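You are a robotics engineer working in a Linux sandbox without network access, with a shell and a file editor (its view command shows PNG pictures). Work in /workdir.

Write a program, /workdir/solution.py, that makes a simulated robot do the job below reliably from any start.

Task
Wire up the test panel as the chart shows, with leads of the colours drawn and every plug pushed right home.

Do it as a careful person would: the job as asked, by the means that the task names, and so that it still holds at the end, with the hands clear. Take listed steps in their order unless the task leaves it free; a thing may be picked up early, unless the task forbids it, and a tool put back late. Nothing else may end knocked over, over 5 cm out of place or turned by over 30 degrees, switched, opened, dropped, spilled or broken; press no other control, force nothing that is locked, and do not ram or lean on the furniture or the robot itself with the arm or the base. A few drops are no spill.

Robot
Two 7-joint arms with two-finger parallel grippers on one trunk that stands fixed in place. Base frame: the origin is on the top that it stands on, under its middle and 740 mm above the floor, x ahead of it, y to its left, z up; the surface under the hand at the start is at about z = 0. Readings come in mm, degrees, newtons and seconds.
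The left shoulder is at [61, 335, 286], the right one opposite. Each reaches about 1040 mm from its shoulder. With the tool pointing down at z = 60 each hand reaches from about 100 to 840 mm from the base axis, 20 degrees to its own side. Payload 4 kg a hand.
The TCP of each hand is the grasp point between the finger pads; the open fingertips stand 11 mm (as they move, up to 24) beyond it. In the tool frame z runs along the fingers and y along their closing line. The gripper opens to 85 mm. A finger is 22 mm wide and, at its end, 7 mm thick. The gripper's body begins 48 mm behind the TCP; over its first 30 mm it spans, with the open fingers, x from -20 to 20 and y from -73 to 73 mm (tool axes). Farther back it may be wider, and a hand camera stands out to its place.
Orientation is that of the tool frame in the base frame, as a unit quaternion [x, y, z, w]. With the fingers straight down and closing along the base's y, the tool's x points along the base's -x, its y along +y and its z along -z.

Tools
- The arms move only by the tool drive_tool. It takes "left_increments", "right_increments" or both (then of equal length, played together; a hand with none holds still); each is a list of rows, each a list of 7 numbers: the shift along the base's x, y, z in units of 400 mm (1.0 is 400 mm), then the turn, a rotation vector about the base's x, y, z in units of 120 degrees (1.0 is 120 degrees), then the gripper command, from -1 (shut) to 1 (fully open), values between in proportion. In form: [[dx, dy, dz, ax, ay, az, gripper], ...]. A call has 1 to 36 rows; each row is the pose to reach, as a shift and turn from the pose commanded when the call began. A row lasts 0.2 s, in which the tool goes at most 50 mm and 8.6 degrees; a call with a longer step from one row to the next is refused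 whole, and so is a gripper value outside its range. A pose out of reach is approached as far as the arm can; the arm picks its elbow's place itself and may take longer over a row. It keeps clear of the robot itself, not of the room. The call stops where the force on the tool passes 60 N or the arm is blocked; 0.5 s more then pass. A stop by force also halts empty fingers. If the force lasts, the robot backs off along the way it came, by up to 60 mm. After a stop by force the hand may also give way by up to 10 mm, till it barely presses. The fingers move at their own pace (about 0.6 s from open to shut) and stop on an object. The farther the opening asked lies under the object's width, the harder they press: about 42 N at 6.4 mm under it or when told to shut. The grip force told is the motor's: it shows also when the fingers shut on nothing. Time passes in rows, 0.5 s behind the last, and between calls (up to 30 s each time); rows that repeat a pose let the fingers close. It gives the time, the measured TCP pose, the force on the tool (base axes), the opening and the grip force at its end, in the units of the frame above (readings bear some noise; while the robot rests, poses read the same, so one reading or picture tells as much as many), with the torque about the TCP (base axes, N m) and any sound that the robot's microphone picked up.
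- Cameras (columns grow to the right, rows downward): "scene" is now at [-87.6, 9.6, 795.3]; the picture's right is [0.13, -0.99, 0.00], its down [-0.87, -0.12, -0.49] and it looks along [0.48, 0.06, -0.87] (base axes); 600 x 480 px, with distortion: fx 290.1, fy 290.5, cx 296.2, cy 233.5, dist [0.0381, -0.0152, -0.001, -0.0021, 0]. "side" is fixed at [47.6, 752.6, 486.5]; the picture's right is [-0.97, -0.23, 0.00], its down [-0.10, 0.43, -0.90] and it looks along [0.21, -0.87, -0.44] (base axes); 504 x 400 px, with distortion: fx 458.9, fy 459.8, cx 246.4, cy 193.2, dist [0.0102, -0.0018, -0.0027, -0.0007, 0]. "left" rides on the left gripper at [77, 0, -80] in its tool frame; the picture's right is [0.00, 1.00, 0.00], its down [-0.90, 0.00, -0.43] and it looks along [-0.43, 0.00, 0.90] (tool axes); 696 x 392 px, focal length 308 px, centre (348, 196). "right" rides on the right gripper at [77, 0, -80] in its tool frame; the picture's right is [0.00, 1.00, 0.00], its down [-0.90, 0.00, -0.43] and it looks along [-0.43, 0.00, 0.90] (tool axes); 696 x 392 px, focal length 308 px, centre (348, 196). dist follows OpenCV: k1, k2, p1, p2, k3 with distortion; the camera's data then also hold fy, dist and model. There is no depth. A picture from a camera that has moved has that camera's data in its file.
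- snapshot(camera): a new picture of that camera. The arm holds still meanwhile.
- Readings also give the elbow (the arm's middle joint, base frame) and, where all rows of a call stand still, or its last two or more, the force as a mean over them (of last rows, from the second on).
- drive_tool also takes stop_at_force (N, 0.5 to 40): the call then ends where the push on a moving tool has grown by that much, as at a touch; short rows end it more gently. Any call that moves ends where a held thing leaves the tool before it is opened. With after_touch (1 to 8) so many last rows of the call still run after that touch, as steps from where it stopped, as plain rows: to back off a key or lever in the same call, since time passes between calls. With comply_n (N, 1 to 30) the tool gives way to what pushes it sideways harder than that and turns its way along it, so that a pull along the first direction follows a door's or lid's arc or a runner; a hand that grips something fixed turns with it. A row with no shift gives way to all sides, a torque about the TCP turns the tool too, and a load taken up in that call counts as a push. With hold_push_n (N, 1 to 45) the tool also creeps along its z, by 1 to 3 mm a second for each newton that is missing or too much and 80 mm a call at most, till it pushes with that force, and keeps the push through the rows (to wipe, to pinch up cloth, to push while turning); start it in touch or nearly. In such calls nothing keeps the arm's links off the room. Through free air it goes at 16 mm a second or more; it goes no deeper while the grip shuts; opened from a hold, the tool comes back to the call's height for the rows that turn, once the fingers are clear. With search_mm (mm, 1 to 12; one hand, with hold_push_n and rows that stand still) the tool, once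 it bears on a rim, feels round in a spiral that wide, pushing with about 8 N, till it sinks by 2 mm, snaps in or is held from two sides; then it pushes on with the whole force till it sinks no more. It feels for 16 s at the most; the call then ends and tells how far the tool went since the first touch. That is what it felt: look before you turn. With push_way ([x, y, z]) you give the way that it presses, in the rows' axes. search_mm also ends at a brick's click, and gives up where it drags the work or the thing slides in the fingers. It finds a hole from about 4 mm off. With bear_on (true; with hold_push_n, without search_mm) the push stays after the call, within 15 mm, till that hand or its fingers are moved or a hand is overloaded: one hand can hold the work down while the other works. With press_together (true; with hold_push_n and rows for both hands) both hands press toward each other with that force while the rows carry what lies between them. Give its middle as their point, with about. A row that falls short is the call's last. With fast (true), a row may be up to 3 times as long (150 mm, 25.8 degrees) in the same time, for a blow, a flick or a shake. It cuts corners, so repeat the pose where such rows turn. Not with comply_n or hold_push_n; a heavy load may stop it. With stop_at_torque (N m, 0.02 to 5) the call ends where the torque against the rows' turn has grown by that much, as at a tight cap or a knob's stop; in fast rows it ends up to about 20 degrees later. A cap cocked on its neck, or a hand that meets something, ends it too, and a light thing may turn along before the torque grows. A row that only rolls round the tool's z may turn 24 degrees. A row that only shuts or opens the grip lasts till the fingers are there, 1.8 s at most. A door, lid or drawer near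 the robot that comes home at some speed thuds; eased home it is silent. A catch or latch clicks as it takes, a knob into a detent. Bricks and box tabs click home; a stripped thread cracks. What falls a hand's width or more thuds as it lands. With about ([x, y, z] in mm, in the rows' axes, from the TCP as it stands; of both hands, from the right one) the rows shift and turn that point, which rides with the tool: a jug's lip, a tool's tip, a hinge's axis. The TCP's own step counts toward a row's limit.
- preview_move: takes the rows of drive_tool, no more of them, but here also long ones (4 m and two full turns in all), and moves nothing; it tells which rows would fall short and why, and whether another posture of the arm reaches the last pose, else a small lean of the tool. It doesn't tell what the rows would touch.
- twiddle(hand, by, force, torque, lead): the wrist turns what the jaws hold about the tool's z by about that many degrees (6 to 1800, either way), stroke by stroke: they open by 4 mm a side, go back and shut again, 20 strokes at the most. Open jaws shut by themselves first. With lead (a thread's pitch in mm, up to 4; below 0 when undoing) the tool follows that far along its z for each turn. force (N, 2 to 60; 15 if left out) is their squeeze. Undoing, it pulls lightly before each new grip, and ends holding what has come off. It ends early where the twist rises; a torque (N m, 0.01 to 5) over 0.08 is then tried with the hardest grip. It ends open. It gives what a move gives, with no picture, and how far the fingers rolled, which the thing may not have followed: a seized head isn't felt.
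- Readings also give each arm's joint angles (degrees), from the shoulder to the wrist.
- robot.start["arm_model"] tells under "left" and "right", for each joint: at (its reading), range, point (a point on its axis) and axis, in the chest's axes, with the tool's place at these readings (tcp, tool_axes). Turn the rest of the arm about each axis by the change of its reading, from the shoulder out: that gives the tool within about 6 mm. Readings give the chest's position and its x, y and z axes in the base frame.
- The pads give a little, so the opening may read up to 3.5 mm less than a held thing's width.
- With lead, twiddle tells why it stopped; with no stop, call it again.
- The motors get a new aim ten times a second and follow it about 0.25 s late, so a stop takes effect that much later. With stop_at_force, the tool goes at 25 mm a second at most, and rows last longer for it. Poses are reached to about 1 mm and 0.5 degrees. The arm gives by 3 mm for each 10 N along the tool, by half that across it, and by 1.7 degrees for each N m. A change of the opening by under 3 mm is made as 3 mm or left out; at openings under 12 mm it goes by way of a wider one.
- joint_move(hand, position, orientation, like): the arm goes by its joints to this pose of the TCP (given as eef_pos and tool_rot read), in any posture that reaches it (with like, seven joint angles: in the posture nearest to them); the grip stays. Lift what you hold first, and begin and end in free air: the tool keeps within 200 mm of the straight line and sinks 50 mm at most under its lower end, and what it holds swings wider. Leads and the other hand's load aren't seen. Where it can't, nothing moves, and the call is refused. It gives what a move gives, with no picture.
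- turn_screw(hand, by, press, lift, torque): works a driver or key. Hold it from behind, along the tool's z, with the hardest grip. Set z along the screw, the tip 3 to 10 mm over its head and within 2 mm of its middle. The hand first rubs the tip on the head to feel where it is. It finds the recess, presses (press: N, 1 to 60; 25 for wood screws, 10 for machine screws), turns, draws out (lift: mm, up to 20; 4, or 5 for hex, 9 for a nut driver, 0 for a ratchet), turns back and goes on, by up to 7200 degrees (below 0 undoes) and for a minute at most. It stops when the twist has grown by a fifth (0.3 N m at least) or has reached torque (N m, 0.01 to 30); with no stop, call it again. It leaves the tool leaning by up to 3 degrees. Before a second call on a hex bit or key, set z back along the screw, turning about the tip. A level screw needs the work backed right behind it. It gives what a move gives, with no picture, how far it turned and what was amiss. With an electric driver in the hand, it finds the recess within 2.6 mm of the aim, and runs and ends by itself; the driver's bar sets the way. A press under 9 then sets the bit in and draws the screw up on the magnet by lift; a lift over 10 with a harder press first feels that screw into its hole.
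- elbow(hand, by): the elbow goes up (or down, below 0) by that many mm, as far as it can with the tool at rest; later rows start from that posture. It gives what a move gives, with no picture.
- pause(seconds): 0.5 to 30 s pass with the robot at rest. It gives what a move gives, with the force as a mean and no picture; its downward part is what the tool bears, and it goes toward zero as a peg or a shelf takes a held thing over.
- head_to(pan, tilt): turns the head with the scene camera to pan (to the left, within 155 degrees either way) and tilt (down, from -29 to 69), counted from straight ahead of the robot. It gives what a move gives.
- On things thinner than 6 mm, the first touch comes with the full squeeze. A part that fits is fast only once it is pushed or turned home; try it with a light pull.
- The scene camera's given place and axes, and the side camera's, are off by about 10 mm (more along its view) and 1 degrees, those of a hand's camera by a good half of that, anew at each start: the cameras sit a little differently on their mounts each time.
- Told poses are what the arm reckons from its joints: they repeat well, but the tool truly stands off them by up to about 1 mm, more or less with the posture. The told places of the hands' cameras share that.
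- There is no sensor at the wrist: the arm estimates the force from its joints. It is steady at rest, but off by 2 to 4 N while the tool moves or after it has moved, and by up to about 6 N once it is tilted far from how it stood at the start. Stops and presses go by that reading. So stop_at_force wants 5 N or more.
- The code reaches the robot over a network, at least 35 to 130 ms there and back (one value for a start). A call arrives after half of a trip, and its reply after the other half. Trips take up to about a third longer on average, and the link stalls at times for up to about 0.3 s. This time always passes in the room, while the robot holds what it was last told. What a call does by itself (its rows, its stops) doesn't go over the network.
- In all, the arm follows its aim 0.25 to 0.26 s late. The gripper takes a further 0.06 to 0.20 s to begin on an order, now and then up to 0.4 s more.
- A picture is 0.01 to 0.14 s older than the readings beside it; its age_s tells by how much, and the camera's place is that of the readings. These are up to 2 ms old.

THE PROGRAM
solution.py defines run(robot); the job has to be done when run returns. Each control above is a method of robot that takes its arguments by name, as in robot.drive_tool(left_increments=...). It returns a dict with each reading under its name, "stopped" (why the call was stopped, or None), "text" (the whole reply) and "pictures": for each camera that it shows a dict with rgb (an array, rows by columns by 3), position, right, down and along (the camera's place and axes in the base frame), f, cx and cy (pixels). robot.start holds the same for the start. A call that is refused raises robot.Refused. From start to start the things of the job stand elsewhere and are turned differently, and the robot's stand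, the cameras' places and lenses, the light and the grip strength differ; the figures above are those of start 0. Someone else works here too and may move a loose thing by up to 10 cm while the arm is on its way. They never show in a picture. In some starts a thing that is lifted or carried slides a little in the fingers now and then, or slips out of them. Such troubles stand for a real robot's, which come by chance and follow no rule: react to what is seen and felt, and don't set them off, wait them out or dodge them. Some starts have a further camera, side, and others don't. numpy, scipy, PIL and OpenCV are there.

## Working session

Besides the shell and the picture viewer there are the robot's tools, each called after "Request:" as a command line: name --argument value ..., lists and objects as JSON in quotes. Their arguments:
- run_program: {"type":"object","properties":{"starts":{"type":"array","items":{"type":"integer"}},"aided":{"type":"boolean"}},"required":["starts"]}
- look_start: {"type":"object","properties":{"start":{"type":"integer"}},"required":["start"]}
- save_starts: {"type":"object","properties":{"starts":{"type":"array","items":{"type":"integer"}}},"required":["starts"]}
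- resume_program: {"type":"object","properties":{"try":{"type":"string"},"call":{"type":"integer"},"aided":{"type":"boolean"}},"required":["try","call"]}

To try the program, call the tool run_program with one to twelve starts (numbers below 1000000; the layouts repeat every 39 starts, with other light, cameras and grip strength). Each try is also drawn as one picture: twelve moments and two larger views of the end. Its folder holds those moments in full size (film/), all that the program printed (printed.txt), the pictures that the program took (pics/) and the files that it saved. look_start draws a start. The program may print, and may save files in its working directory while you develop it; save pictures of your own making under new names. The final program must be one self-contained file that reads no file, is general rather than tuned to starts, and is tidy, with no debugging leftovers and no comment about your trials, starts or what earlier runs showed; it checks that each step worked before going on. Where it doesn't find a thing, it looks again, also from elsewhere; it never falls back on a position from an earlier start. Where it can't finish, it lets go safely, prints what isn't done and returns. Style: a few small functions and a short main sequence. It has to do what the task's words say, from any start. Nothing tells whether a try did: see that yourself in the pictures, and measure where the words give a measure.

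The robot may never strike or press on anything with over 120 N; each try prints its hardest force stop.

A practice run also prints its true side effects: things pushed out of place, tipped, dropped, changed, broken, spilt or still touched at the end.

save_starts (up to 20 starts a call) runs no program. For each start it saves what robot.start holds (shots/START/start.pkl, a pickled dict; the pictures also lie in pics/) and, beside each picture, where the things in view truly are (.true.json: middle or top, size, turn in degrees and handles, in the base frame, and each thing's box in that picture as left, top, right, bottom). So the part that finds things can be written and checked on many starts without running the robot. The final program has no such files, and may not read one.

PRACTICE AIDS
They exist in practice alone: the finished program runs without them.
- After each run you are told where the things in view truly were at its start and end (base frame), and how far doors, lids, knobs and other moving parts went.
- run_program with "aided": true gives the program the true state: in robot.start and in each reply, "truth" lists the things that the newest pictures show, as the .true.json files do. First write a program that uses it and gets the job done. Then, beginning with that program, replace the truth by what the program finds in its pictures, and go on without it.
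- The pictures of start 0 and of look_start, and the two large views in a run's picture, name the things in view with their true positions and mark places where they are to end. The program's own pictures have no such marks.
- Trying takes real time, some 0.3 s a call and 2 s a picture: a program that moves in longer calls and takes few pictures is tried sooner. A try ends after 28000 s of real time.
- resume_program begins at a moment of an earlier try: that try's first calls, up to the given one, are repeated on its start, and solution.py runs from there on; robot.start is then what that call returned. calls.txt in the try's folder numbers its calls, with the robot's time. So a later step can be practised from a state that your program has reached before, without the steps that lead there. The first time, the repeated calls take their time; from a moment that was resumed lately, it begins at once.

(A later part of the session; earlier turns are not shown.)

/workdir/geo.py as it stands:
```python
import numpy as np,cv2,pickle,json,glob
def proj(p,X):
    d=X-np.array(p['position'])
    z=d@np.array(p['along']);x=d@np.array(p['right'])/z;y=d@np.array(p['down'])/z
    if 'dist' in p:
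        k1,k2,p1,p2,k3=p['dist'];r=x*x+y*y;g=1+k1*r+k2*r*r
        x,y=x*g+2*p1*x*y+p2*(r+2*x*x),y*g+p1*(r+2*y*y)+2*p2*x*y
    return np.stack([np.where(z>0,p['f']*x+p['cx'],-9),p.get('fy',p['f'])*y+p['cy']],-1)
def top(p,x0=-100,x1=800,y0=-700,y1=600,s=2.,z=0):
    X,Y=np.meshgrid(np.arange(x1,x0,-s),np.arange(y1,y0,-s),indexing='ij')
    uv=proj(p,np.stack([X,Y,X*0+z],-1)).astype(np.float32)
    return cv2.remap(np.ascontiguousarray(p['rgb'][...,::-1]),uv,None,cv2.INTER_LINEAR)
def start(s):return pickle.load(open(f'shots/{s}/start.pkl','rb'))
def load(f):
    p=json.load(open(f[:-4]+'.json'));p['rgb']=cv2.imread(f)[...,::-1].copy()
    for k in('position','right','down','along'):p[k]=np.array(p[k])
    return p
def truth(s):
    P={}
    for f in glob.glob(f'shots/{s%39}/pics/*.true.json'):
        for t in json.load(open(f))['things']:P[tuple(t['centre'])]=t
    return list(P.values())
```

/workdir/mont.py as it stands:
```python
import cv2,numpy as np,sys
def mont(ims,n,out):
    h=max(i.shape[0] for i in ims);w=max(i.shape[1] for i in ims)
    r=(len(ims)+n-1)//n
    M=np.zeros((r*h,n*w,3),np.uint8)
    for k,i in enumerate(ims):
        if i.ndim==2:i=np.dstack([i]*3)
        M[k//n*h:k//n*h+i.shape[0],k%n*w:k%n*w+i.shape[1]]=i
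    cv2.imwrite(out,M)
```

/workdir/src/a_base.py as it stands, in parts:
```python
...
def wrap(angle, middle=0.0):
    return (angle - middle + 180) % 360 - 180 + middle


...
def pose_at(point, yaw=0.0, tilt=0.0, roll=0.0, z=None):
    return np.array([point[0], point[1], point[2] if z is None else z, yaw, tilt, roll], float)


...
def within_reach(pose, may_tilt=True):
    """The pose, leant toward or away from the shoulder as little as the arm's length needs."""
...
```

```bash
cd /workdir && cat src/e_handle.py src/f_task.py src/z_debug.py dev.py
```

```text
# ---------------------------------------------------------------- handling plugs

HANG_HEIGHT, TOUCH_HEIGHT, HANG_BEHIND = 350.0, 285.0, 100.0
STAND_OFF = 14.0
Grasp = namedtuple("Grasp", "cost pose opening true")
Held = namedtuple("Held", "colour plug true")


def grasp_on(bench, plug, twist=0, tilt=0):
    """A grasp on a lying plug's barrel; it is true if the plug can be put into a socket from it."""
    height = plug[2] + 1.2 + 10 * abs(np.sin(np.radians(tilt)))
    pose = pose_at(along_plug(plug, GRIP_ON_PLUG), wrap(plug[3] + twist, -80), tilt, z=height)
    skew = abs(wrap(2 * twist)) / 2
    opening, true = 24 + 0.5 * skew, twist == 0 and abs(tilt) <= 8
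    strain = abs(within_reach(pose) - pose).max() + max(abs(pose[3] + 80) - 150, 0)
    cost = abs(tilt) + 0.4 * skew + 0.1 * abs(twist) + 25 * (not true) + 40 * strain
    return Grasp(cost + 15 * max(5 - bench.clearance(pose, opening), 0), pose, opening, true)


def best_grasp(bench, plug):
    plain = grasp_on(bench, plug)
    twists = [flip + skew for flip in (0, 180) for skew in (0, -20, 20, -40, 40)]
    others = (grasp_on(bench, plug, *way) for way in product(twists, (0, 4, -4, 8, -8, 15, -15, 22, -22, 30)))
    return plain if plain.cost == 0 else min(others, key=lambda grasp: grasp.cost)


def effort(bench, plug):
    """How awkward a plug is to pick up, counting the failures at its place."""
    return best_grasp(bench, plug).cost + 80 * sum(apart(plug, place) < 15 for place in bench.failures)


def roomiest(bench, plugs, wish, clutter, room):
    """Of the poses that a plug might be laid in, one near the wish that is clear of leads and easy to get at."""
    def cost(plug):
        nearest = apart(clutter[:, None], along_plug(plug, [-40, -15, 10, 28])).min(initial=room)
        grasp = min((grasp_on(bench, plug, tilt=tilt) for tilt in (0, 8)), key=lambda option: option.cost)
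        tight = max(room - 15 - bench.clearance(grasp.pose, grasp.opening), 0)
        return 0.2 * apart(plug, wish) + 1.5 * (room - nearest) + 2 * grasp.cost + tight

    return min(plugs, key=cost)


def look_closely(bench, colour, rough):
    """The exact pose of the plug that lies about there."""
    for _ in range(3):
        view = bench.look_from(pose_at(rough, best_grasp(bench, rough).pose[3], z=70), 50.0)
        plugs = [plug for plug in spot_plugs(view, colour, rough, 60, 0.35) if apart(plug, rough) < 28]
        if not plugs:
            break
        found = min(plugs, key=lambda plug: apart(plug, rough))
        turned = np.r_[along_plug(found, -6), found[3] + 180, 0]
        fits = [fit_plug(view, colour, guess, (8, 8, 0.7, 15, 2)) for guess in (found, turned)]
        plug, quality = max(fits, key=lambda fit: fit[1])
        if quality > 0.55 and abs(wrap(plug[3] - rough[3])) < 40:
            return plug
        rough = plug
    raise Trouble(f"no {colour} plug lies where one seemed to be")


def pick_up(bench, colour, rough):
    """Takes the plug by its barrel and finds how it sits in the hand."""
    arm = bench.arm
    bench.failures.append(rough)
    plug = look_closely(bench, colour, rough)
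    plug[2] = max(plug[2], PLUG_RADIUS)
    grasp = best_grasp(bench, plug)
    if bench.clearance(grasp.pose, grasp.opening) < -3:
        raise Trouble(f"the hand cannot get at a {colour} plug")
    bench.travel(grasp.pose + [0, 0, 20, 0, 0, 0], grasp.opening, floor=50)
    seen, quality = fit_plug(arm.look(), colour, plug, (4, 4, 0.5, 8, 3))
    if quality < 0.4 or apart(seen, plug) > 4:
        raise Trouble(f"the {colour} plug has moved")
    if not arm.go(grasp.pose, speed=40, stop_at_force=12):
        arm.go(arm.at + [0, 0, 1.5, 0, 0, 0])
    arm.grip(0)
    if not 10 < arm.width < 13 or arm.at[2] > grasp.pose[2] + 3.5:
        raise Trouble(f"the fingers did not close on the {colour} plug")
    bench.failures.pop()
    back = turn_of(arm.at).inv()
    ahead, _, up = back.apply(seen[:3] - arm.at[:3])
    backward = abs(wrap(plug[3] - arm.at[3])) > 90
    held = Held(colour, np.r_[ahead, 0, up, 180 * backward, arm.at[4] if backward else -arm.at[4]], grasp.true)
    return in_hand(arm.look(), held, (3, 1, 0.25, 0.5, 2)) if grasp.true else held


def in_hand(view, held, slack):
    """The held plug as the picture shows it between the fingers."""
    plug, quality = fit_plug(view.from_hand(), held.colour, held.plug, slack)
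    return held._replace(plug=plug) if quality > 0.2 else held._replace(true=False)


def pose_holding(held, plug):
    """The hand's pose that puts the held plug level at a place."""
    pose = pose_at(plug, plug[3], -held.plug[4] * np.cos(np.radians(held.plug[3])))
    for _ in range(2):
        pose[3] = wrap(pose[3] + plug[3] - bearing(turn_of(pose).apply(heading(*held.plug[3:]))), -80)
        pose[:3] = plug[:3] - turn_of(pose).apply(held.plug[:3])
        pose = within_reach(pose, may_tilt=False)
    pose[:3] = plug[:3] - turn_of(pose).apply(held.plug[:3])
    return pose


def carry(arm, *poses, speed=160.0):
    if not arm.go(*map(within_reach, poses), speed=speed, rest=3) or arm.width < 6:
        raise Trouble(f"a plug was not brought to its place: {arm.reply['stopped']}")


def trail_lead(bench, landing, yaw, toward):
    """Lifts the held lead off the table, stands its free plug on the landing and draws the cord out."""
    arm, panel = bench.arm, bench.panel
    backward = 180 * (abs(toward[3] - panel.yaw) > 90)
    over = landing + HANG_BEHIND * heading(yaw)
    route = [pose_at(arm.aim, *arm.aim[3:], z=150), panel.pose(10, panel.local(arm.aim[:3])[1], HANG_HEIGHT, -backward)]
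    if panel.local(over)[0] > 10:
        route.append(panel.pose(10, panel.local(over)[1], HANG_HEIGHT, -backward))
    carry(arm, *route, pose_at(over, yaw - backward, z=HANG_HEIGHT))
    carry(arm, pose_at(over, yaw - backward, z=TOUCH_HEIGHT),
          pose_at(toward, (yaw - backward + toward[3]) / 2, z=150), speed=110)


def lay_down(bench, held, plug):
    arm, pose = bench.arm, pose_holding(held, plug)
    bench.travel(pose + [0, 0, 14, 0, 0, 0], speed=140)
    arm.go(pose + [0, 0, 1, 0, 0, 0], speed=40, stop_at_force=10)
    arm.grip(24)


# ---------------------------------------------------------------- plugging in

def plug_before(panel, socket, gap):
    """The pose of a plug in line with the socket, its barrel that far from the panel."""
    return np.r_[panel.point(-BARREL_FRONT - gap, SOCKET_OFFSETS[socket], SOCKET_HEIGHT), panel.yaw, 0]


def socket_shift(view, panel, socket):
    """How far from their known places the socket and those near it show in this view."""
    seen = {index: pixel for index, pixel in sight_sockets(view, panel, 3.5).items() if abs(index - socket) <= 3}
    shifts = []
    for index, pixel in seen.items():
        there, left, up = view.pixels(panel.socket(index) + np.vstack([np.zeros(3), panel.axes.T[1:]]))
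        shifts.append(panel.axes[:, 1:] @ np.linalg.solve(np.c_[left - there, up - there], pixel - there))
    return np.median(shifts, 0) if shifts else np.zeros(3)


def push_home(arm, way):
    """Pushes on until the plug snaps in or the push is hard; tells whether it snapped."""
    snapped = False
    for _ in range(12):
        moved = arm.go(arm.aim + np.r_[3.5 * way, 0, 0, 0], speed=20)
        if snapped or not moved or -arm.force @ way > 45:
            break
        snapped = "snap" in arm.reply["text"]
    snapped = snapped or "snap" in arm.reply["text"]
    arm.go(arm.aim + np.r_[((arm.at - arm.aim)[:3] @ way + 1) * way, 0, 0, 0], speed=40)
    arm.grip(24)
    return snapped


def enter_socket(bench, held, socket):
    """Feels the held plug's pin into the socket; gives whether it is in, and how the plug now sits."""
    arm, panel, pin = bench.arm, bench.panel, PIN_TIP - BARREL_FRONT
    target, way = plug_before(panel, socket, pin + STAND_OFF), heading(panel.yaw)
    bench.travel(pose_holding(held, target), speed=140)
    for rise in (0.3, 2.3, -1.7, 4.3):
        view = arm.look()
        held = after_slip(view, held)
        if not held.true or abs(held.plug[4]) > 12:
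            break
        start = pose_holding(held, target + np.r_[socket_shift(view, panel, socket) + [0, 0, rise], 0, 0])
        arm.settle(start + np.r_[(STAND_OFF - 6) * way, 0, 0, 0], 0.8)
        arm.go(arm.aim + np.r_[13 * way, 0, 0, 0], speed=15, stop_at_force=10)
        if (arm.at - start)[:3] @ way > STAND_OFF + 3.5:
            return True, held
        arm.go(start, speed=60, rest=1)
    return False, held


def after_slip(view, held):
    """The held plug, with its new pose if it has slid in the fingers."""
    if view.opening < 6:
        raise Trouble(f"the {held.colour} plug slipped out of the fingers")
    now = in_hand(view, held, (0.4, 1, 3, 0.5, 6))
    slid = np.abs(now.plug - held.plug) > [1.5, 1, 1.2, 2, 2.5]
    return now if slid.any() or not now.true else held


def seat_gap(bench, colour, socket):
    """How far the plug in the socket stands out of its seat; None if there is none."""
    panel = bench.panel
    view = bench.look_from(panel.pose(-42, SOCKET_OFFSETS[socket], 66), 36.0)
    places = np.array([plug_before(panel, socket, gap) for gap in range(-2, 16)])
    scores = plug_scores(view, colour, places[:, :3], panel.yaw)
    plug, quality = fit_plug(view, colour, places[scores.argmax()], (4, 1, 0.1, 1, 0.2), ("front", "pin"))
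    return -BARREL_FRONT - panel.local(plug[:3])[0] if quality > 0.5 and scores.max() > 0.2 else None


def seat_plug(bench, colour, socket, snapped=False):
    """Looks at the plug in the socket and pushes it again until it is home; tells whether it is."""
    arm = bench.arm
    for _ in range(4):
        gap = seat_gap(bench, colour, socket)
        if gap is None or gap < (2.5 if snapped else -3):
            return gap is not None
        pose = pose_holding(Held(colour, np.r_[9.0, 0, 0, 0, 0], True), plug_before(bench.panel, socket, gap))
        arm.go(pose + [0, 0, 22, 0, 0, 0], opening=24)
        arm.go(pose, speed=40, stop_at_force=10)
        arm.grip(0)
        push_home(arm, heading(bench.panel.yaw))
        snapped = True
    return False


def plug_in(bench, held, socket, clutter):
    """Puts the held plug into the socket; one that sits badly in the fingers is laid down and taken anew."""
    panel, offset = bench.panel, SOCKET_OFFSETS[socket]
    for _ in range(4):
        if held.true:
            entered, held = enter_socket(bench, held, socket)
            if entered:
                break
        spots = [np.r_[panel.point(x, offset + y, PLUG_RADIUS), panel.yaw, 0]
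                 for x, y in product(range(-170, -50, 16), range(-96, 33, 8))]
        spot = roomiest(bench, spots, panel.point(-75, offset, 0), clutter, 22)
        lay_down(bench, held, spot)
        held = pick_up(bench, held.colour, spot)
    else:
        raise Trouble(f"the {held.colour} plug does not go into socket {socket + 1}")
    if not seat_plug(bench, held.colour, socket, push_home(bench.arm, heading(panel.yaw))):
        raise Trouble(f"the {held.colour} plug is not home in socket {socket + 1}")
    bench.seated[socket] = held.colour


# ---------------------------------------------------------------- the job

RIGHT_ARM_UP = [45, 4, -20, 8, 0, 10, 140]
LEFT_ARM_READY = [0, 25, -70, 80, -160, -90, -70]
PARKING_FROM = 385


def get_ready(robot, arm):
    """Stands the right arm up out of the way and gives the left wrist room to turn."""
    model = robot.start["arm_model"]["right"]
    place, turn = np.array(model["tcp"]), Rotation.from_matrix(np.transpose(model["tool_axes"]))
    for axis, point, was, angle in reversed(list(zip(model["axis"], model["point"], model["at"], RIGHT_ARM_UP))):
        joint = Rotation.from_rotvec(np.multiply(axis, angle - was), degrees=True)
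        place, turn = joint.apply(place - point) + point, joint * turn
    robot.joint_move(hand="right", position=(place + robot.start["chest position"]).tolist(),
                     orientation=turn.as_quat().tolist(), like=RIGHT_ARM_UP)
    take_posture(arm)


def take_posture(arm):
    ready = pose_at([290, 60, 370])
    arm.go(within_reach(pose_at(arm.aim, *arm.aim[3:], z=max(arm.aim[2], 320))), ready)
    place, turn = tool_of(ready)
    arm.take_reply(arm.robot.joint_move(hand="left", position=place.tolist(),
                                        orientation=turn.as_quat().tolist(), like=LEFT_ARM_READY))


def find_panel(arm):
    """Finds the panel, then measures it and the camera's mounting error from close by."""
    for x, y, yaw in [(270, 0, 0), (230, -100, 0), (230, 100, 0), (300, -150, -15), (300, 150, 15)]:
        arm.go(pose_at([x, y, 225], yaw, 25), rest=1)
        views = [arm.look()]
        if panel := spot_panel(views[0]):
            break
    else:
        raise Trouble("the panel is not to be seen")
    bench = Bench(arm, panel)
    for stations in ([(-70, 100, 150, -25, 15), (-70, -100, 150, 25, 15)],
                     [(-65, -140, 70, 0, 0), (-60, -40, 60, -25, 0), (-60, 0, 70, 0, 25), (-65, 90, 60, 25, 0)]):
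        views += [bench.look_from(bench.panel.pose(*station)) for station in stations]
        bench.panel, arm.mount = adjust(views, bench.panel, arm.mount, 12)
    bench.panel, arm.mount = adjust(views, bench.panel, arm.mount, 3)
    return bench


def read_chart(bench):
    for x, y, z, tilt in [(-10, 0, 300, 40), (-10, 70, 320, 45), (-10, -70, 320, 45), (-70, 0, 280, 50)]:
        if links := chart_links(bench.look_from(bench.panel.pose(x, y, z, tilt=tilt))):
            return links
    raise Trouble("the chart cannot be read")


def park(bench, survey, colour, plug):
    """Lays a lead that is in the way on the free table beside the panel."""
    panel = bench.panel
    clutter = survey.add(bench.overview(40, PARKING_FROM, 300)).clutter(colour, plug)
    lanes = [panel.point(np.arange(-40, 230, 10), y, 0) for y in range(PARKING_FROM, PARKING_FROM + 91, 10)]
    lane = max(lanes, key=lambda line: apart(clutter[:, None], line).min(0, initial=70).mean().round(-1))
    spot = np.r_[lane[-4, :2], PLUG_RADIUS, panel.yaw, 0]
    held = pick_up(bench, colour, plug)
    trail_lead(bench, lane[0], panel.yaw, pose_holding(held, spot))
    lay_down(bench, held, spot)


def clear_span(bench, first, second, colour):
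    """Parks the loose leads of other colours that the link's cord would cover; gives the survey after that."""
    left, right = SOCKET_OFFSETS[first] + 30, SOCKET_OFFSETS[second] - 90
    for _ in range(8):
        survey = Survey(bench).add(bench.overview(-120, (left + right) / 2))
        in_way = [(other, plug) for other, plugs in survey.plugs.items() if other != colour for plug in plugs
                  if max(right, -190) < bench.panel.local(plug[:3])[1] < left]
        if not in_way:
            break
        other, plug = max(in_way, key=lambda found: found[1][1])
        ends = [end for end in survey.plugs[other] if apart(end, plug) < 100]
        park(bench, survey, other, min(ends, key=lambda end: effort(bench, end)))
    return survey


def search(bench, survey, wanted, stations):
    """Looks from one station after another until the survey holds plugs that are wanted."""
    for station in stations:
        if wanted():
            break
        survey.add(bench.overview(*station))
    if not wanted():
        raise Trouble("a plug that is needed is not to be found")
    return wanted()


def plug_first_end(bench, first, second, colour):
    """Plugs a lead in and leaves its other plug on free table; gives that place and the colour's other plugs."""
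    panel, offset = bench.panel, SOCKET_OFFSETS[first]
    survey = clear_span(bench, first, second, colour)
    stations = [(70, PARKING_FROM + 30, 300)] + [(-90, y, 190) for y in (-300, -100, 100, 300, 480)]
    plugs = search(bench, survey, lambda: survey.plugs[colour], stations)
    places = panel.local(np.array(plugs)[:, :3])
    plug = plugs[np.argmin([effort(bench, end) - 0.2 * y + 250 * (y > PARKING_FROM - 15 or x > 80)
                            for end, (x, y, _) in zip(plugs, places)])]
    clutter, before = survey.clutter(colour, plug), panel.point(-50, offset, 0)
    spots = [np.r_[place, bearing(place - before), 0] for x, y in product(range(-190, -70, 15), range(-200, -60, 15))
             if 130 < apart(place := panel.point(x, offset + y, PLUG_RADIUS), before) < 205]
    landing = roomiest(bench, spots, panel.point(-115, offset - 175, 0), clutter, 45)
    held = pick_up(bench, colour, plug)
    trail_lead(bench, along_plug(landing, PIN_TIP), min(wrap(landing[3] + 180), 50),
               pose_holding(held, plug_before(panel, first, 30)))
    plug_in(bench, held, first, clutter)
    return landing, plugs


def plug_second_end(bench, first, second, colour, landing, earlier):
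    """Plugs in the free end of the lead that hangs from the first socket."""
    survey, (x, y, _) = Survey(bench), bench.panel.local(landing[:3])

    def doubt(plug):
        lead = survey.grid[survey.lead_at(colour, bench.panel.point(-50, SOCKET_OFFSETS[first], 0))]
        unmoved = any(apart(plug, other) < 10 and abs(wrap(plug[3] - other[3])) < 25 for other in earlier)
        return apart(plug, landing) + 150 * (apart(lead, plug).min(initial=99) > 10) + 200 * unmoved

    stations = [(-120, y + 50, 230), (x, y, 150, -30), (-90, SOCKET_OFFSETS[first], 150, 20), (-200, y, 270)]
    plugs = search(bench, survey, lambda: [plug for plug in survey.plugs[colour] if doubt(plug) < 350], stations)
    plug = min(plugs, key=doubt)
    plug_in(bench, pick_up(bench, colour, plug), second, survey.clutter(colour, plug))


def let_go(bench):
    """Sets down whatever is in the fingers and lifts the hand clear."""
    arm = bench.arm
    if arm.opening == 0 and arm.width > 2 and arm.at[2] > 20:
        _, y, _ = bench.panel.local(arm.at[:3])
        bench.travel(bench.above(bench.panel.pose(-90, y, 16), 24), speed=140)
    arm.grip(max(arm.opening, 24))
    arm.go(within_reach(pose_at(arm.aim, *arm.aim[3:], z=max(arm.aim[2], 160))), speed=120)


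def persist(step, bench, *details):
    """Does a step; after trouble lets go, looks anew and begins it again."""
    for tries_left in reversed(range(7)):
        try:
            return step(bench, *details)
        except Trouble:
            let_go(bench)
            take_posture(bench.arm)
            if not tries_left:
                raise


def wire(bench, first, second, colour):
    try:
        landing, earlier = persist(plug_first_end, bench, first, second, colour)
        persist(plug_second_end, bench, first, second, colour, landing, earlier)
    except Trouble as trouble:
        print(f"Not done: the {colour} lead from {first + 1} to {second + 1}; {trouble}.")


def run(robot):
    arm = Arm(robot)
    try:
        get_ready(robot, arm)
        bench = find_panel(arm)
        for link in read_chart(bench):
            wire(bench, *link)
        for socket, colour in sorted(bench.seated.items(), reverse=True):
            if not seat_plug(bench, colour, socket, snapped=True):
                print(f"Not done: the {colour} plug is not home in socket {socket + 1}.")
    except (Trouble, robot.Refused) as trouble:
        print(f"Not done: the wiring is unfinished; {trouble}.")
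    arm.grip(max(arm.opening, 24))
    arm.go(within_reach(pose_at(arm.aim, *arm.aim[3:], z=max(arm.aim[2], 300))))


# ---- dev logging
import json as _json, time as _time, traceback as _tb
_S = dict(n=0, t=0, d=0, log=None)
def _f(x):
    if isinstance(x, (Held, Grasp)): return '(' + ' '.join(_f(y) for y in x) + ')'
    if isinstance(x, np.ndarray): return '[' + ' '.join('%.1f' % v for v in x) + ']' if x.ndim == 1 and len(x) < 9 else '#'
    if isinstance(x, (list, tuple)): return '(' + ' '.join(_f(y) for y in x) + ')' if len(x) < 8 else '#'
    if isinstance(x, (float, np.floating)): return '%.2f' % x
    if isinstance(x, Panel): return 'P' + _f(np.r_[x.origin[:2], x.yaw])
    if isinstance(x, View): return 'v%s' % x.picture.get('n')
    if isinstance(x, (Bench, Arm, Survey)) or callable(x): return ''
    return str(x)
def _log(*a):
    with open('log.txt', 'a') as f: f.write('%d %.0fs %s%s\n' % (_S['n'], _S['t'], ' ' * _S['d'], ' '.join(map(_f, a))))
def _wrap(name):
    fn = globals()[name]
    def w(*a, **k):
        n = _S['n']
        if name in _OUTER: _log('>' + name, *a)
        _S['d'] += 1
        try: r = fn(*a, **k)
        except Exception as e:
            _S['d'] -= 1
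            if not hasattr(e, 'seen'):
                e.seen = 1; _log('!!', name, repr(e)); print('!', _S['n'], name, str(e)[:90])
            raise
        _S['d'] -= 1
        if name not in _OUTER or r is not None: _log('=' + name, *([] if name in _OUTER else a), '->', r)
        return r
    globals()[name] = w
_OUTER = 'park plug_first_end plug_second_end pick_up trail_lead lay_down enter_socket let_go'.split()
for _n in _OUTER + 'adjust chart_links fit_plug roomiest socket_shift push_home seat_gap'.split(): _wrap(_n)
_look = Arm.look
def _look2(self):
    v = _look(self); v.picture['n'] = _S['n']
    with open('views.txt', 'a') as f: f.write(_json.dumps([_S['n'], v.hand.tolist(), v.opening, list(self.mount)]) + '\n')
    return v
Arm.look = _look2
_add = Survey.add
def _add2(self, view):
    _add(self, view); _log('survey', view, *[c[:3] + _f(np.r_[self.bench.panel.local(p[:3])[:2], p[3]]).replace('.0', '') for c in self.plugs for p in self.plugs[c]])
    return self
Survey.add = _add2
class _Proxy:
    def __init__(s, r): s.r = r; s.start = r.start; s.Refused = r.Refused
    def __getattr__(s, name):
        def call(**k):
            r = getattr(s.r, name)(**k); _S['n'] += 1
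            if 'left_eef_pos' in r:
                _S['t'] = r['t']; turn = Rotation.from_quat(r['left_tool_rot']) * DOWN.inv()
                extra = [l for l in r['text'].split('\n') if not l.startswith(('t:', 'left_', 'right_', 'chest', 'head pan', 'stops so')) and 'joints allow' not in l]
                with open('moves.txt', 'a') as f:
                    f.write(' '.join(map(_f, [_S['n'], '%.0fs' % r['t'], np.r_[r['left_eef_pos'] - turn.apply([0, 0, GRIP_DEPTH]), turn.as_euler('ZYX', degrees=True) * [1, -1, 1]], 'F', np.array(r['left_ft_force']), 'w', r['left_width'], 'q', *np.round(r['left_joint angles']).astype(int), *extra])) + '\n')
                if r['stopped']: _log('STOP', r['stopped'], np.array(r['left_ft_force']))
            return r
        return call
_run = run
def run(robot):
    t = _time.process_time()
    try: _run(_Proxy(robot))
    except Exception: _log(_tb.format_exc()); print(_tb.format_exc()[-700:])
    print('end', _S['n'], _S['t'], round(_time.process_time() - t))
import glob,json,sys,time
for f in sorted(glob.glob('/workdir/src/[a-y]_*.py')):exec(compile(open(f).read(),f,'exec'))
from geo import load,truth
from mont import mont
np.set_printoptions(precision=2,suppress=True,linewidth=190)
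def mkview(f,mount=np.zeros(6),opening=85):
    p=load(f);A=np.stack([p['right'],p['down'],p['along']],1)
    T=Rotation.from_matrix(A@np.array([[0,1,0],[-.9026,0,-.4305],[-.4305,0,.9026]]))
    g=p['position']+T.apply([-76.8,0,80+GRIP_DEPTH])
    return View(p,np.array(mount),np.r_[g,(T*DOWN.inv()).as_euler('ZYX',degrees=True)*[1,-1,1]],opening)
def drawfit(v,c,p,k=4,half=50):
    px,n,s=edges_near(v,c,p,1.5);o=outline(v,p)[0];m=v.pixels(p[:3]).round()
    A=np.array([[-k,0,k*(m[0]+half)],[0,-k,k*(m[1]+half)]],float)
    im=cv2.warpAffine((255*(v.rgb[...,::-1]/255)**.65).astype(np.uint8),A,(2*half*k,2*half*k),flags=cv2.INTER_CUBIC)
    for a,b,w in zip(o,px,s):
        cv2.circle(im,tuple((A@np.r_[a,1]).round().astype(int).tolist()),1,(255,255,255),-1)
        if w>.3:cv2.circle(im,tuple((A@np.r_[b,1]).round().astype(int).tolist()),1,(0,255,0),-1)
    return im
def rv(run,n):
    d=glob.glob(f'/workdir/runs/{run.replace("_","_start") if "start" not in run else run}')[0]
    i,(k,h,o,m)=[(i,j) for i,j in enumerate(map(json.loads,open(d+'/views.txt'))) if j[0]>=n][0]
    fs=sorted((f for f in glob.glob(d+'/pics/*left.png') if '/000_' not in f),key=lambda f:int(f.split('/')[-1].split('_')[0]))
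    return View(load(fs[i]),np.array(m),np.array(h),o)
def rpanel(run):
    import re
    l=[l for l in open(f'/workdir/runs/{run.replace("_","_start") if "start" not in run else run}/log.txt') if '=adjust' in l][-1]
    return Panel(*map(float,re.findall(r'P\[(.*?)\]',l)[-1].split()))
```

```bash
cd /workdir && ls runs | tail -12; for s in 30 22 8 3 13 1 21 37; do echo "== $s"; grep -E '!!|STOP' runs/010_start$s/log.txt | cut -c1-110 | awk '{k=$0; sub(/^[0-9]+ [0-9]+s +/,"",k); if(k!=p){print}; p=k}' | head -14; done
```

```text
008_start38
008_start7
008_start8
009_start0
010_start1
010_start13
010_start21
010_start22
010_start3
010_start30
010_start37
010_start8
== 30
45 106s   !! pick_up Trouble('no black plug lies where one seemed to be')
265 509s    STOP stopped in row 3 (left hand): the force on the tool changed by as much as was asked; the comm
282 544s   STOP stopped in row 7 (left hand): the force on the tool changed by as much as was asked; the comma
362 644s  !! pick_up Trouble('the fingers did not close on the yellow plug')
446 797s   !! pick_up Trouble('no black plug lies where one seemed to be')
== 22
201 338s   STOP stopped in row 7 (left hand): the force on the tool changed by as much as was asked; the comma
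226 381s   !! pick_up Trouble('no black plug lies where one seemed to be')
376 713s  !! pick_up Trouble('the fingers did not close on the yellow plug')
== 8
== 3
== 13
45 100s   !! pick_up Trouble('no black plug lies where one seemed to be')
293 537s    STOP stopped in row 5 (left hand): the held thing left the tool; the commanded pose is now the mea
293 537s   !! trail_lead Trouble('a plug was not brought to its place: stopped in row 5 (left hand): the held 
303 557s   !! pick_up Trouble('no black plug lies where one seemed to be')
417 783s   !! pick_up Trouble('the hand cannot get at a black plug')
437 830s   !! pick_up Trouble('no black plug lies where one seemed to be')
== 1
218 368s   !! pick_up Trouble('no black plug lies where one seemed to be')
== 21
27 68s   !! pick_up Trouble('no black plug lies where one seemed to be')
244 488s    STOP stopped in row 3 (left hand): the force on the tool changed by as much as was asked; the comm
261 523s   STOP stopped in row 7 (left hand): the force on the tool changed by as much as was asked; the comma
364 669s   !! pick_up Trouble('the hand cannot get at a black plug')
394 738s   !! pick_up Trouble('no black plug lies where one seemed to be')
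404 760s   !! pick_up Trouble('the hand cannot get at a black plug')
437 838s   !! pick_up Trouble('no black plug lies where one seemed to be')
505 1012s   STOP stopped in row 4 (left hand): the force on the tool changed by as much as was asked; the comm
507 1014s  !! pick_up Trouble('the fingers did not close on the yellow plug')
520 1048s   !! pick_up Trouble('no black plug lies where one seemed to be')
== 37
119 221s   !! pick_up Trouble('no black plug lies where one seemed to be')
308 534s   !! pick_up Trouble('the hand cannot get at a black plug')
322 565s   !! pick_up Trouble('no black plug lies where one seemed to be')
348 631s   !! pick_up Trouble('the hand cannot get at a black plug')
363 659s   !! pick_up Trouble('no black plug lies where one seemed to be')
373 679s   !! pick_up Trouble('the hand cannot get at a black plug')
397 736s   !! pick_up Trouble('no black plug lies where one seemed to be')
```

```bash
cd /workdir && awk '$1>=350 && $1<=380' runs/010_start30/log.txt | cut -c1-200; awk '$1>=355 && $1<=363' runs/010_start30/moves.txt | cut -c1-200
```

```text
351 628s   =fit_plug v351 black [263.1 -69.5 42.0 0.0 0.0] (4 1 0.10 1 0.20) (front pin) -> ([263.6 -70.0 42.0 -1.0 0.0] 0.89)
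351 628s  =seat_gap  black 6 -> -0.43
351 628s >plug_first_end  5 8 yellow
353 631s  survey v353 yel[18.4 -336.4 -6] yel[-9.8 376.1 168] yel[24.4 -279.4 -6] bla[-14.4 127.1 90]
353 631s  =roomiest  # [160.2 -204.6 0.0] # 45 -> [160.2 -199.6 5.6 -110.9 0.0]
353 631s  >pick_up  yellow [293.7 -385.9 5.6 -6.0 0.0]
355 636s   =fit_plug v355 yellow [293.7 -385.9 5.6 -6.0 0.0] (8 8 0.70 15 2) -> ([294.5 -385.8 5.8 -5.6 0.3] 1.00)
355 636s   =fit_plug v355 yellow [287.7 -385.3 5.6 174.0 0.0] (8 8 0.70 15 2) -> ([287.1 -384.9 5.8 174.5 -1.3] 0.66)
360 641s   =fit_plug v360 yellow [294.5 -385.8 5.8 -5.6 0.3] (4 4 0.50 8 3) -> ([294.4 -385.7 5.9 -5.8 -0.3] 0.98)
362 644s  !! pick_up Trouble('the fingers did not close on the yellow plug')
362 644s >let_go 
366 651s >plug_first_end  5 8 yellow
368 654s  survey v368 yel[17.6 -336.6 -6] yel[23.6 -278.1 -6] yel[-10.6 376 168] bla[-13.7 130 90]
368 654s  =roomiest  # [160.2 -204.6 0.0] # 45 -> [160.2 -199.6 5.6 -110.9 0.0]
368 654s  >pick_up  yellow [298.8 -327.6 5.6 -6.0 0.0]
371 664s   =fit_plug v371 yellow [298.8 -329.1 5.6 -6.0 0.0] (8 8 0.70 15 2) -> ([299.0 -328.2 5.5 -5.4 0.0] 0.88)
371 664s   =fit_plug v371 yellow [292.9 -328.4 5.6 174.0 0.0] (8 8 0.70 15 2) -> ([293.5 -327.6 5.7 173.7 2.0] 0.75)
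376 669s   =fit_plug v376 yellow [299.0 -328.2 5.6 -5.4 0.0] (4 4 0.50 8 3) -> ([299.6 -328.1 5.6 -5.7 0.1] 0.93)
378 672s  !! pick_up Trouble('the fingers did not close on the yellow plug')
378 672s >let_go 
356 638s [289.3 -386.0 54.4 -5.8 17.8 -1.5] F [0.8 2.3 0.6] w 24.40 q 72 76 -43 27 -120 -81 -86 left hand out of reach, approached as far as the arm can: row 5 (row 5: the arm would meet the other arm
357 639s [289.2 -384.8 52.8 -5.9 18.2 -1.2] F [-0.3 1.8 -0.4] w 24.40 q 72 76 -43 27 -120 -81 -86 left hand out of reach, approached as far as the arm can: row 1 (row 1: the arm would meet the other a
358 640s [289.4 -385.3 53.3 -5.9 18.2 -1.2] F [1.1 1.6 -0.5] w 24.40 q 72 76 -43 27 -120 -81 -86 left hand out of reach, approached as far as the arm can: row 1 (row 1: the arm would meet the other ar
359 641s [289.4 -385.4 53.2 -6.0 18.2 -1.3] F [1.2 1.6 -0.5] w 24.40 q 72 76 -43 27 -120 -81 -86 left hand out of reach, approached as far as the arm can: row 1 (row 1: the arm would meet the other ar
361 642s [289.4 -385.3 50.1 -5.9 18.2 -1.2] F [0.6 1.8 -1.3] w 24.40 q 72 76 -43 27 -120 -81 -86 left hand out of reach, approached as far as the arm can: row 2 (row 2: the arm would meet the other ar
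362 644s [289.4 -385.3 50.1 -5.9 18.2 -1.2] F [0.9 1.9 -1.2] w 0.00 q 72 76 -43 27 -120 -81 -86
363 645s [289.4 -385.3 50.1 -5.9 18.2 -1.2] F [0.7 1.9 -1.4] w 24.00 q 72 76 -43 27 -120 -81 -86
```

```bash
cd /workdir && cat geo.py | head -40; cat > t12.py <<'E'
exec(open('dev.py').read())
print(truth(0))
E
python t12.py | cut -c1-1500
```

```text
import numpy as np,cv2,pickle,json,glob
def proj(p,X):
    d=X-np.array(p['position'])
    z=d@np.array(p['along']);x=d@np.array(p['right'])/z;y=d@np.array(p['down'])/z
    if 'dist' in p:
        k1,k2,p1,p2,k3=p['dist'];r=x*x+y*y;g=1+k1*r+k2*r*r
        x,y=x*g+2*p1*x*y+p2*(r+2*x*x),y*g+p1*(r+2*y*y)+2*p2*x*y
    return np.stack([np.where(z>0,p['f']*x+p['cx'],-9),p.get('fy',p['f'])*y+p['cy']],-1)
def top(p,x0=-100,x1=800,y0=-700,y1=600,s=2.,z=0):
    X,Y=np.meshgrid(np.arange(x1,x0,-s),np.arange(y1,y0,-s),indexing='ij')
    uv=proj(p,np.stack([X,Y,X*0+z],-1)).astype(np.float32)
    return cv2.remap(np.ascontiguousarray(p['rgb'][...,::-1]),uv,None,cv2.INTER_LINEAR)
def start(s):return pickle.load(open(f'shots/{s}/start.pkl','rb'))
def load(f):
    p=json.load(open(f[:-4]+'.json'));p['rgb']=cv2.imread(f)[...,::-1].copy()
    for k in('position','right','down','along'):p[k]=np.array(p[k])
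    return p
def truth(s):
    P={}
    for f in glob.glob(f'shots/{s%39}/pics/*.true.json'):
        for t in json.load(open(f))['things']:P[tuple(t['centre'])]=t
    return list(P.values())
[{'name': 'red patch lead', 'centre': [149.0, 247.0, 4.0], 'corners': [[94.0, 254.0, 2.0], [108.0, 211.0, 3.0], [227.0, 239.0, 7.0], [210.0, 295.0, 6.0]], 'top_z': 7.0}, {'name': 'red banana plug', 'centre': [235.0, 303.0, 6.0], 'size': [12.0, 12.0, 56.0], 'yaw': -73.0, 'tilt': 90, 'foot_top_z': [0.0, 12.0], 'box': [469, 0, 481, 41]}, {'name': 'red banana plug', 'centre': [252.0, 246.0, 6.0], 'size': [12.0, 12.0, 56.0], 'yaw': -75.0, 'tilt': 90, 'foot_top_z': [0.0, 13.0], 'box': [423, 8, 435, 56]}, {'name': 'red patch lead', 'centre': [209.0, -42.0, 3.0], 'corners': [[158.0, -20.0, 2.0], [160.0, -65.0, 2.0], [282.0, -69.0, 6.0], [281.0, -11.0, 6.0]], 'top_z': 6.0, 'box': [177, 0, 235, 58]}, {'name': 'red banana plug', 'centre': [307.0, -11.0, 6.0], 'size': [12.0, 12.0, 56.0], 'yaw': -89.0, 'tilt': 90, 'foot_top_z': [0.0, 12.0], 'box': [231, 56, 243, 100]}, {'name': 'red banana plug', 'centre': [308.0, -69.0, 6.0], 'size': [12.0, 12.0, 56.0], 'yaw': -89.0, 'tilt': 90, 'foot_top_z': [0.0, 12.0], 'box': [188, 58, 202, 101]}, {'name': 'yellow patch lead', 'centre': [235.0, -260.0, 3.0], 'corners': [[180.0, -258.0, 2.0], [287.0, -318.0, 6.0], [313.0, -266.0, 6.0], [201.0, -218.0, 2.0]], 'top_z': 6.0, 'box': [5, 0, 65, 84]}, {'name': 'yellow banana plug', 'centre': [337.0, -278.0, 6.0], 'size': [12.0, 12.0, 56.0], 'yaw': -116.0, 'tilt': 90, 'foot_top_z': [0.0, 12.0], 'box': [46, 82, 59, 120]}, {'name': 'yellow banana plug', 'centre': [311.0, -330.0, 6.0], 'size': [12.0, 12.0, 56.0]
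```

```bash
cd /workdir && awk '$1>=364 && $1<=390' runs/010_start22/log.txt | cut -c1-200 | grep -v fit_plug; awk '$1>=371 && $1<=376' runs/010_start22/moves.txt | cut -c1-300;  awk '$1>=496 && $1<=508' runs/010_start21/log.txt | cut -c1-200 ; awk '$1>=502 && $1<=507' runs/010_start21/moves.txt | cut -c1-200; grep -c "out of reach" runs/010_start*/moves.txt
```

```text
365 698s  =push_home  [1.0 0.0 0.0] -> True
368 700s  =seat_gap  blue 10 -> -0.14
368 700s >plug_first_end  9 11 yellow
370 703s  survey v370 yel[-55.2 -346.7 12] yel[-67.2 -289.7 12]
370 703s  =roomiest  # [309.7 -407.0 0.0] # 45 -> [294.6 -342.0 5.6 -126.0 0.0]
370 703s  >pick_up  yellow [357.5 -389.7 5.6 12.0 0.0]
376 713s  !! pick_up Trouble('the fingers did not close on the yellow plug')
376 713s >let_go 
380 724s >plug_first_end  9 11 yellow
382 727s  survey v382 yel[-64.4 -292.3 -18] yel[-55.4 -347.8 -12]
382 727s  =roomiest  # [309.7 -407.0 0.0] # 45 -> [294.6 -342.0 5.6 -126.0 0.0]
382 727s  >pick_up  yellow [369.3 -447.8 5.6 -12.0 0.0]
388 740s  !! pick_up Trouble('the fingers did not close on the yellow plug')
388 740s >let_go 
371 707s [356.9 -389.5 69.3 -7.6 6.2 -11.5] F [1.4 -0.2 0.1] w 50.40 q 59 74 -49 28 -131 -74 -71
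373 710s [352.5 -389.6 29.4 -27.7 14.8 -0.1] F [0.1 -0.7 -0.1] w 44.40 q 65 78 -44 25 -124 -75 -57
375 712s [353.1 -389.7 9.4 -27.6 14.8 -0.1] F [0.3 0.4 0.2] w 44.40 q 65 79 -44 26 -124 -74 -57
376 713s [353.3 -391.0 13.6 -27.7 15.0 -0.3] F [0.2 -1.5 3.3] w 10.40 q 65 79 -44 26 -124 -74 -57
496 994s >plug_first_end  9 11 yellow
498 997s  survey v498 bla[-8.7 195.4 -102]
500 1004s  survey v500 red[8.7 482.1 108] red[190.1 408.5 24] yel[-7.9 380.1 168] yel[188.6 392 12] blu[188.7 462.5 18] blu[-9.3 446.1 168] bla[-8.7 195.4 -102]
500 1004s  =roomiest  # [210.2 -306.7 0.0] # 45 -> [225.2 -301.7 5.6 -106.4 0.0]
500 1004s  >pick_up  yellow [513.6 392.4 5.6 12.0 0.0]
502 1008s   =fit_plug v502 yellow [513.6 392.4 5.6 12.0 0.0] (8 8 0.70 15 2) -> ([512.7 392.6 5.9 13.1 -0.5] 1.00)
502 1008s   =fit_plug v502 yellow [507.7 391.2 5.6 192.0 0.0] (8 8 0.70 15 2) -> ([507.1 391.3 5.5 193.4 1.0] 0.62)
504 1010s   =fit_plug v504 yellow [512.7 392.6 5.9 13.1 -0.5] (4 4 0.50 8 3) -> ([512.3 392.4 5.8 12.9 -0.5] 0.92)
505 1012s   STOP stopped in row 4 (left hand): the force on the tool changed by as much as was asked; the commanded pose now lies on the row's line, as far along as the tool got [-2.5 1.0 -1.3]
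507 1014s  !! pick_up Trouble('the fingers did not close on the yellow plug')
507 1014s >let_go 
503 1010s [506.3 390.7 26.5 13.0 0.3 -0.2] F [-0.5 0.4 -2.3] w 24.50 q -42 55 -57 104 -123 -55 -54
505 1012s [506.2 390.4 15.5 13.0 0.3 -0.2] F [-2.5 1.0 -1.3] w 24.50 q -41 56 -56 104 -122 -54 -55 stopped in row 4 (left hand): the force on the tool changed by as much as was asked; the commanded po
506 1012s [506.2 390.4 16.5 13.0 0.3 -0.2] F [-2.0 1.2 -2.8] w 24.50 q -41 56 -56 104 -122 -54 -55
507 1014s [506.2 390.4 16.5 13.0 0.3 -0.2] F [-2.0 1.2 -2.8] w 0.00 q -41 56 -56 104 -122 -54 -55
runs/010_start1/moves.txt:0
runs/010_start13/moves.txt:0
runs/010_start21/moves.txt:0
runs/010_start22/moves.txt:0
runs/010_start3/moves.txt:0
runs/010_start30/moves.txt:15
runs/010_start37/moves.txt:0
runs/010_start8/moves.txt:0
```

```bash
cd /workdir && cat > t12.py <<'E'
exec(open('dev.py').read())
R=[]
for s in range(39):
    T=truth(s);Y=sorted([t for t in T if t['name']=='yellow banana plug'],key=lambda t:t['centre'][1])[:2]
    P=[t for t in T if 'panel' in t['name']]
    o=[]
    for t in Y[::-1]:
        p=pose_at(t['centre'],0);q=within_reach(p);o+=[*t['centre'][:2],wrap(t['yaw']+90),np.hypot(*q[4:])]
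    R.append([s]+o+list(P[0]['centre'][:2] if P else (0,0)))
R=np.array(R);np.set_printoptions(precision=0);print(R[np.argsort(-R[:,4])][:26].astype(int))
E
python t12.py; awk '$1>=385 && $1<=389' runs/010_start22/moves.txt | cut -c1-300; grep -h "pick_up  yellow" runs/0{09,10}_start*/log.txt | cut -c1-80 | awk '{ if ($6+0<-250) print}'
```

```text
[[  22  359 -389   12   12  372 -446   12   22    0    0]
 [  29  433 -336   -8    9  424 -393   -8   17    0    0]
 [   8  402 -348  -28    8  375 -399  -28   14    0    0]
 [  15  286 -367   20    4  306 -421   20   14    0    0]
 [  36  450 -285    1    3  450 -343    1   12    0    0]
 [  24  396 -302  -37    1  362 -349  -37    6    0    0]
 [   0  337 -278  -26    0  311 -330  -26    0    0    0]
 [   4  357 -319   25    0  382 -372   25   11    0    0]
 [   7  239 -171  -15    0  224 -227  -15    0    0    0]
 [   6  336 -248   20    0  355 -303   20    0    0    0]
 [  10  463 -256   27    0  489 -308   27   10    0    0]
 [   9  348 -265  -15    0  333 -322  -14    0    0    0]
 [  11  440 -247   24    0  463 -300   24    6    0    0]
 [   5  404 -281  -33    0  372 -329  -33    3    0    0]
 [   2  293 -258  -26    0  267 -310  -26    0    0    0]
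 [   1  413 -265  -27    0  386 -316  -27    2    0    0]
 [  14  389 -248   29    0  418 -299   29    2    0    0]
 [  13  273 -282  -31    0  244 -329  -36    0    0    0]
 [  12  288 -338   28    0  315 -389   28    9    0    0]
 [  16  461 -259   20    0  481 -314   20   10    0    0]
 [  19  239 -318   33    0  270 -367   33    3    0    0]
 [  20  217 -190    2    0  219 -249    2    0    0    0]
 [  18  255 -176  -14    0  241 -232  -14    0    0    0]
 [  17  398 -241  -13    0  353 -293  -19    0    0    0]
 [  23  290 -277   25    0  315 -329   25    0    0    0]
 [  21  286 -255   -3    0  283 -313   -3    0    0    0]]
385 736s [364.1 -445.3 33.1 -47.9 30.2 -0.2] F [0.1 0.4 0.2] w 44.40 q 62 73 -39 44 -116 -51 -53
387 738s [364.2 -445.1 12.3 -47.8 29.9 -0.3] F [-0.9 0.8 -1.6] w 44.40 q 62 75 -38 44 -115 -49 -54
388 740s [363.9 -446.3 18.2 -47.8 30.3 -0.4] F [-1.6 1.9 5.3] w 0.00 q 62 74 -38 44 -115 -50 -54
389 742s [363.7 -446.3 18.1 -47.8 30.3 -0.4] F [-0.2 0.2 -0.3] w 24.00 q 62 74 -38 44 -115 -50 -54
259 397s  >pick_up  yellow [336.6 -277.1 6.0 -24.0 0.0]
415 639s  >pick_up  yellow [278.0 -284.6 6.0 -60.0 0.0]
348 616s  >pick_up  yellow [387.6 -314.9 5.6 -24.0 0.0]
373 657s  >pick_up  yellow [321.3 -274.1 5.6 -72.0 0.0]
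310 584s  >pick_up  yellow [284.9 -255.3 5.6 -6.0 0.0]
370 703s  >pick_up  yellow [357.5 -389.7 5.6 12.0 0.0]
382 727s  >pick_up  yellow [369.3 -447.8 5.6 -12.0 0.0]
394 755s  >pick_up  yellow [360.4 -392.9 5.6 -18.0 0.0]
451 833s  >pick_up  yellow [302.3 -331.9 5.6 -54.0 0.0]
211 343s  >pick_up  yellow [379.6 -262.7 5.6 12.0 0.0]
351 568s  >pick_up  yellow [284.4 -265.2 5.6 -60.0 0.0]
353 631s  >pick_up  yellow [293.7 -385.9 5.6 -6.0 0.0]
368 654s  >pick_up  yellow [298.8 -327.6 5.6 -6.0 0.0]
215 340s  >pick_up  yellow [403.4 -349.0 5.6 -30.0 0.0]
372 579s  >pick_up  yellow [338.8 -302.9 5.6 -72.0 0.0]
```

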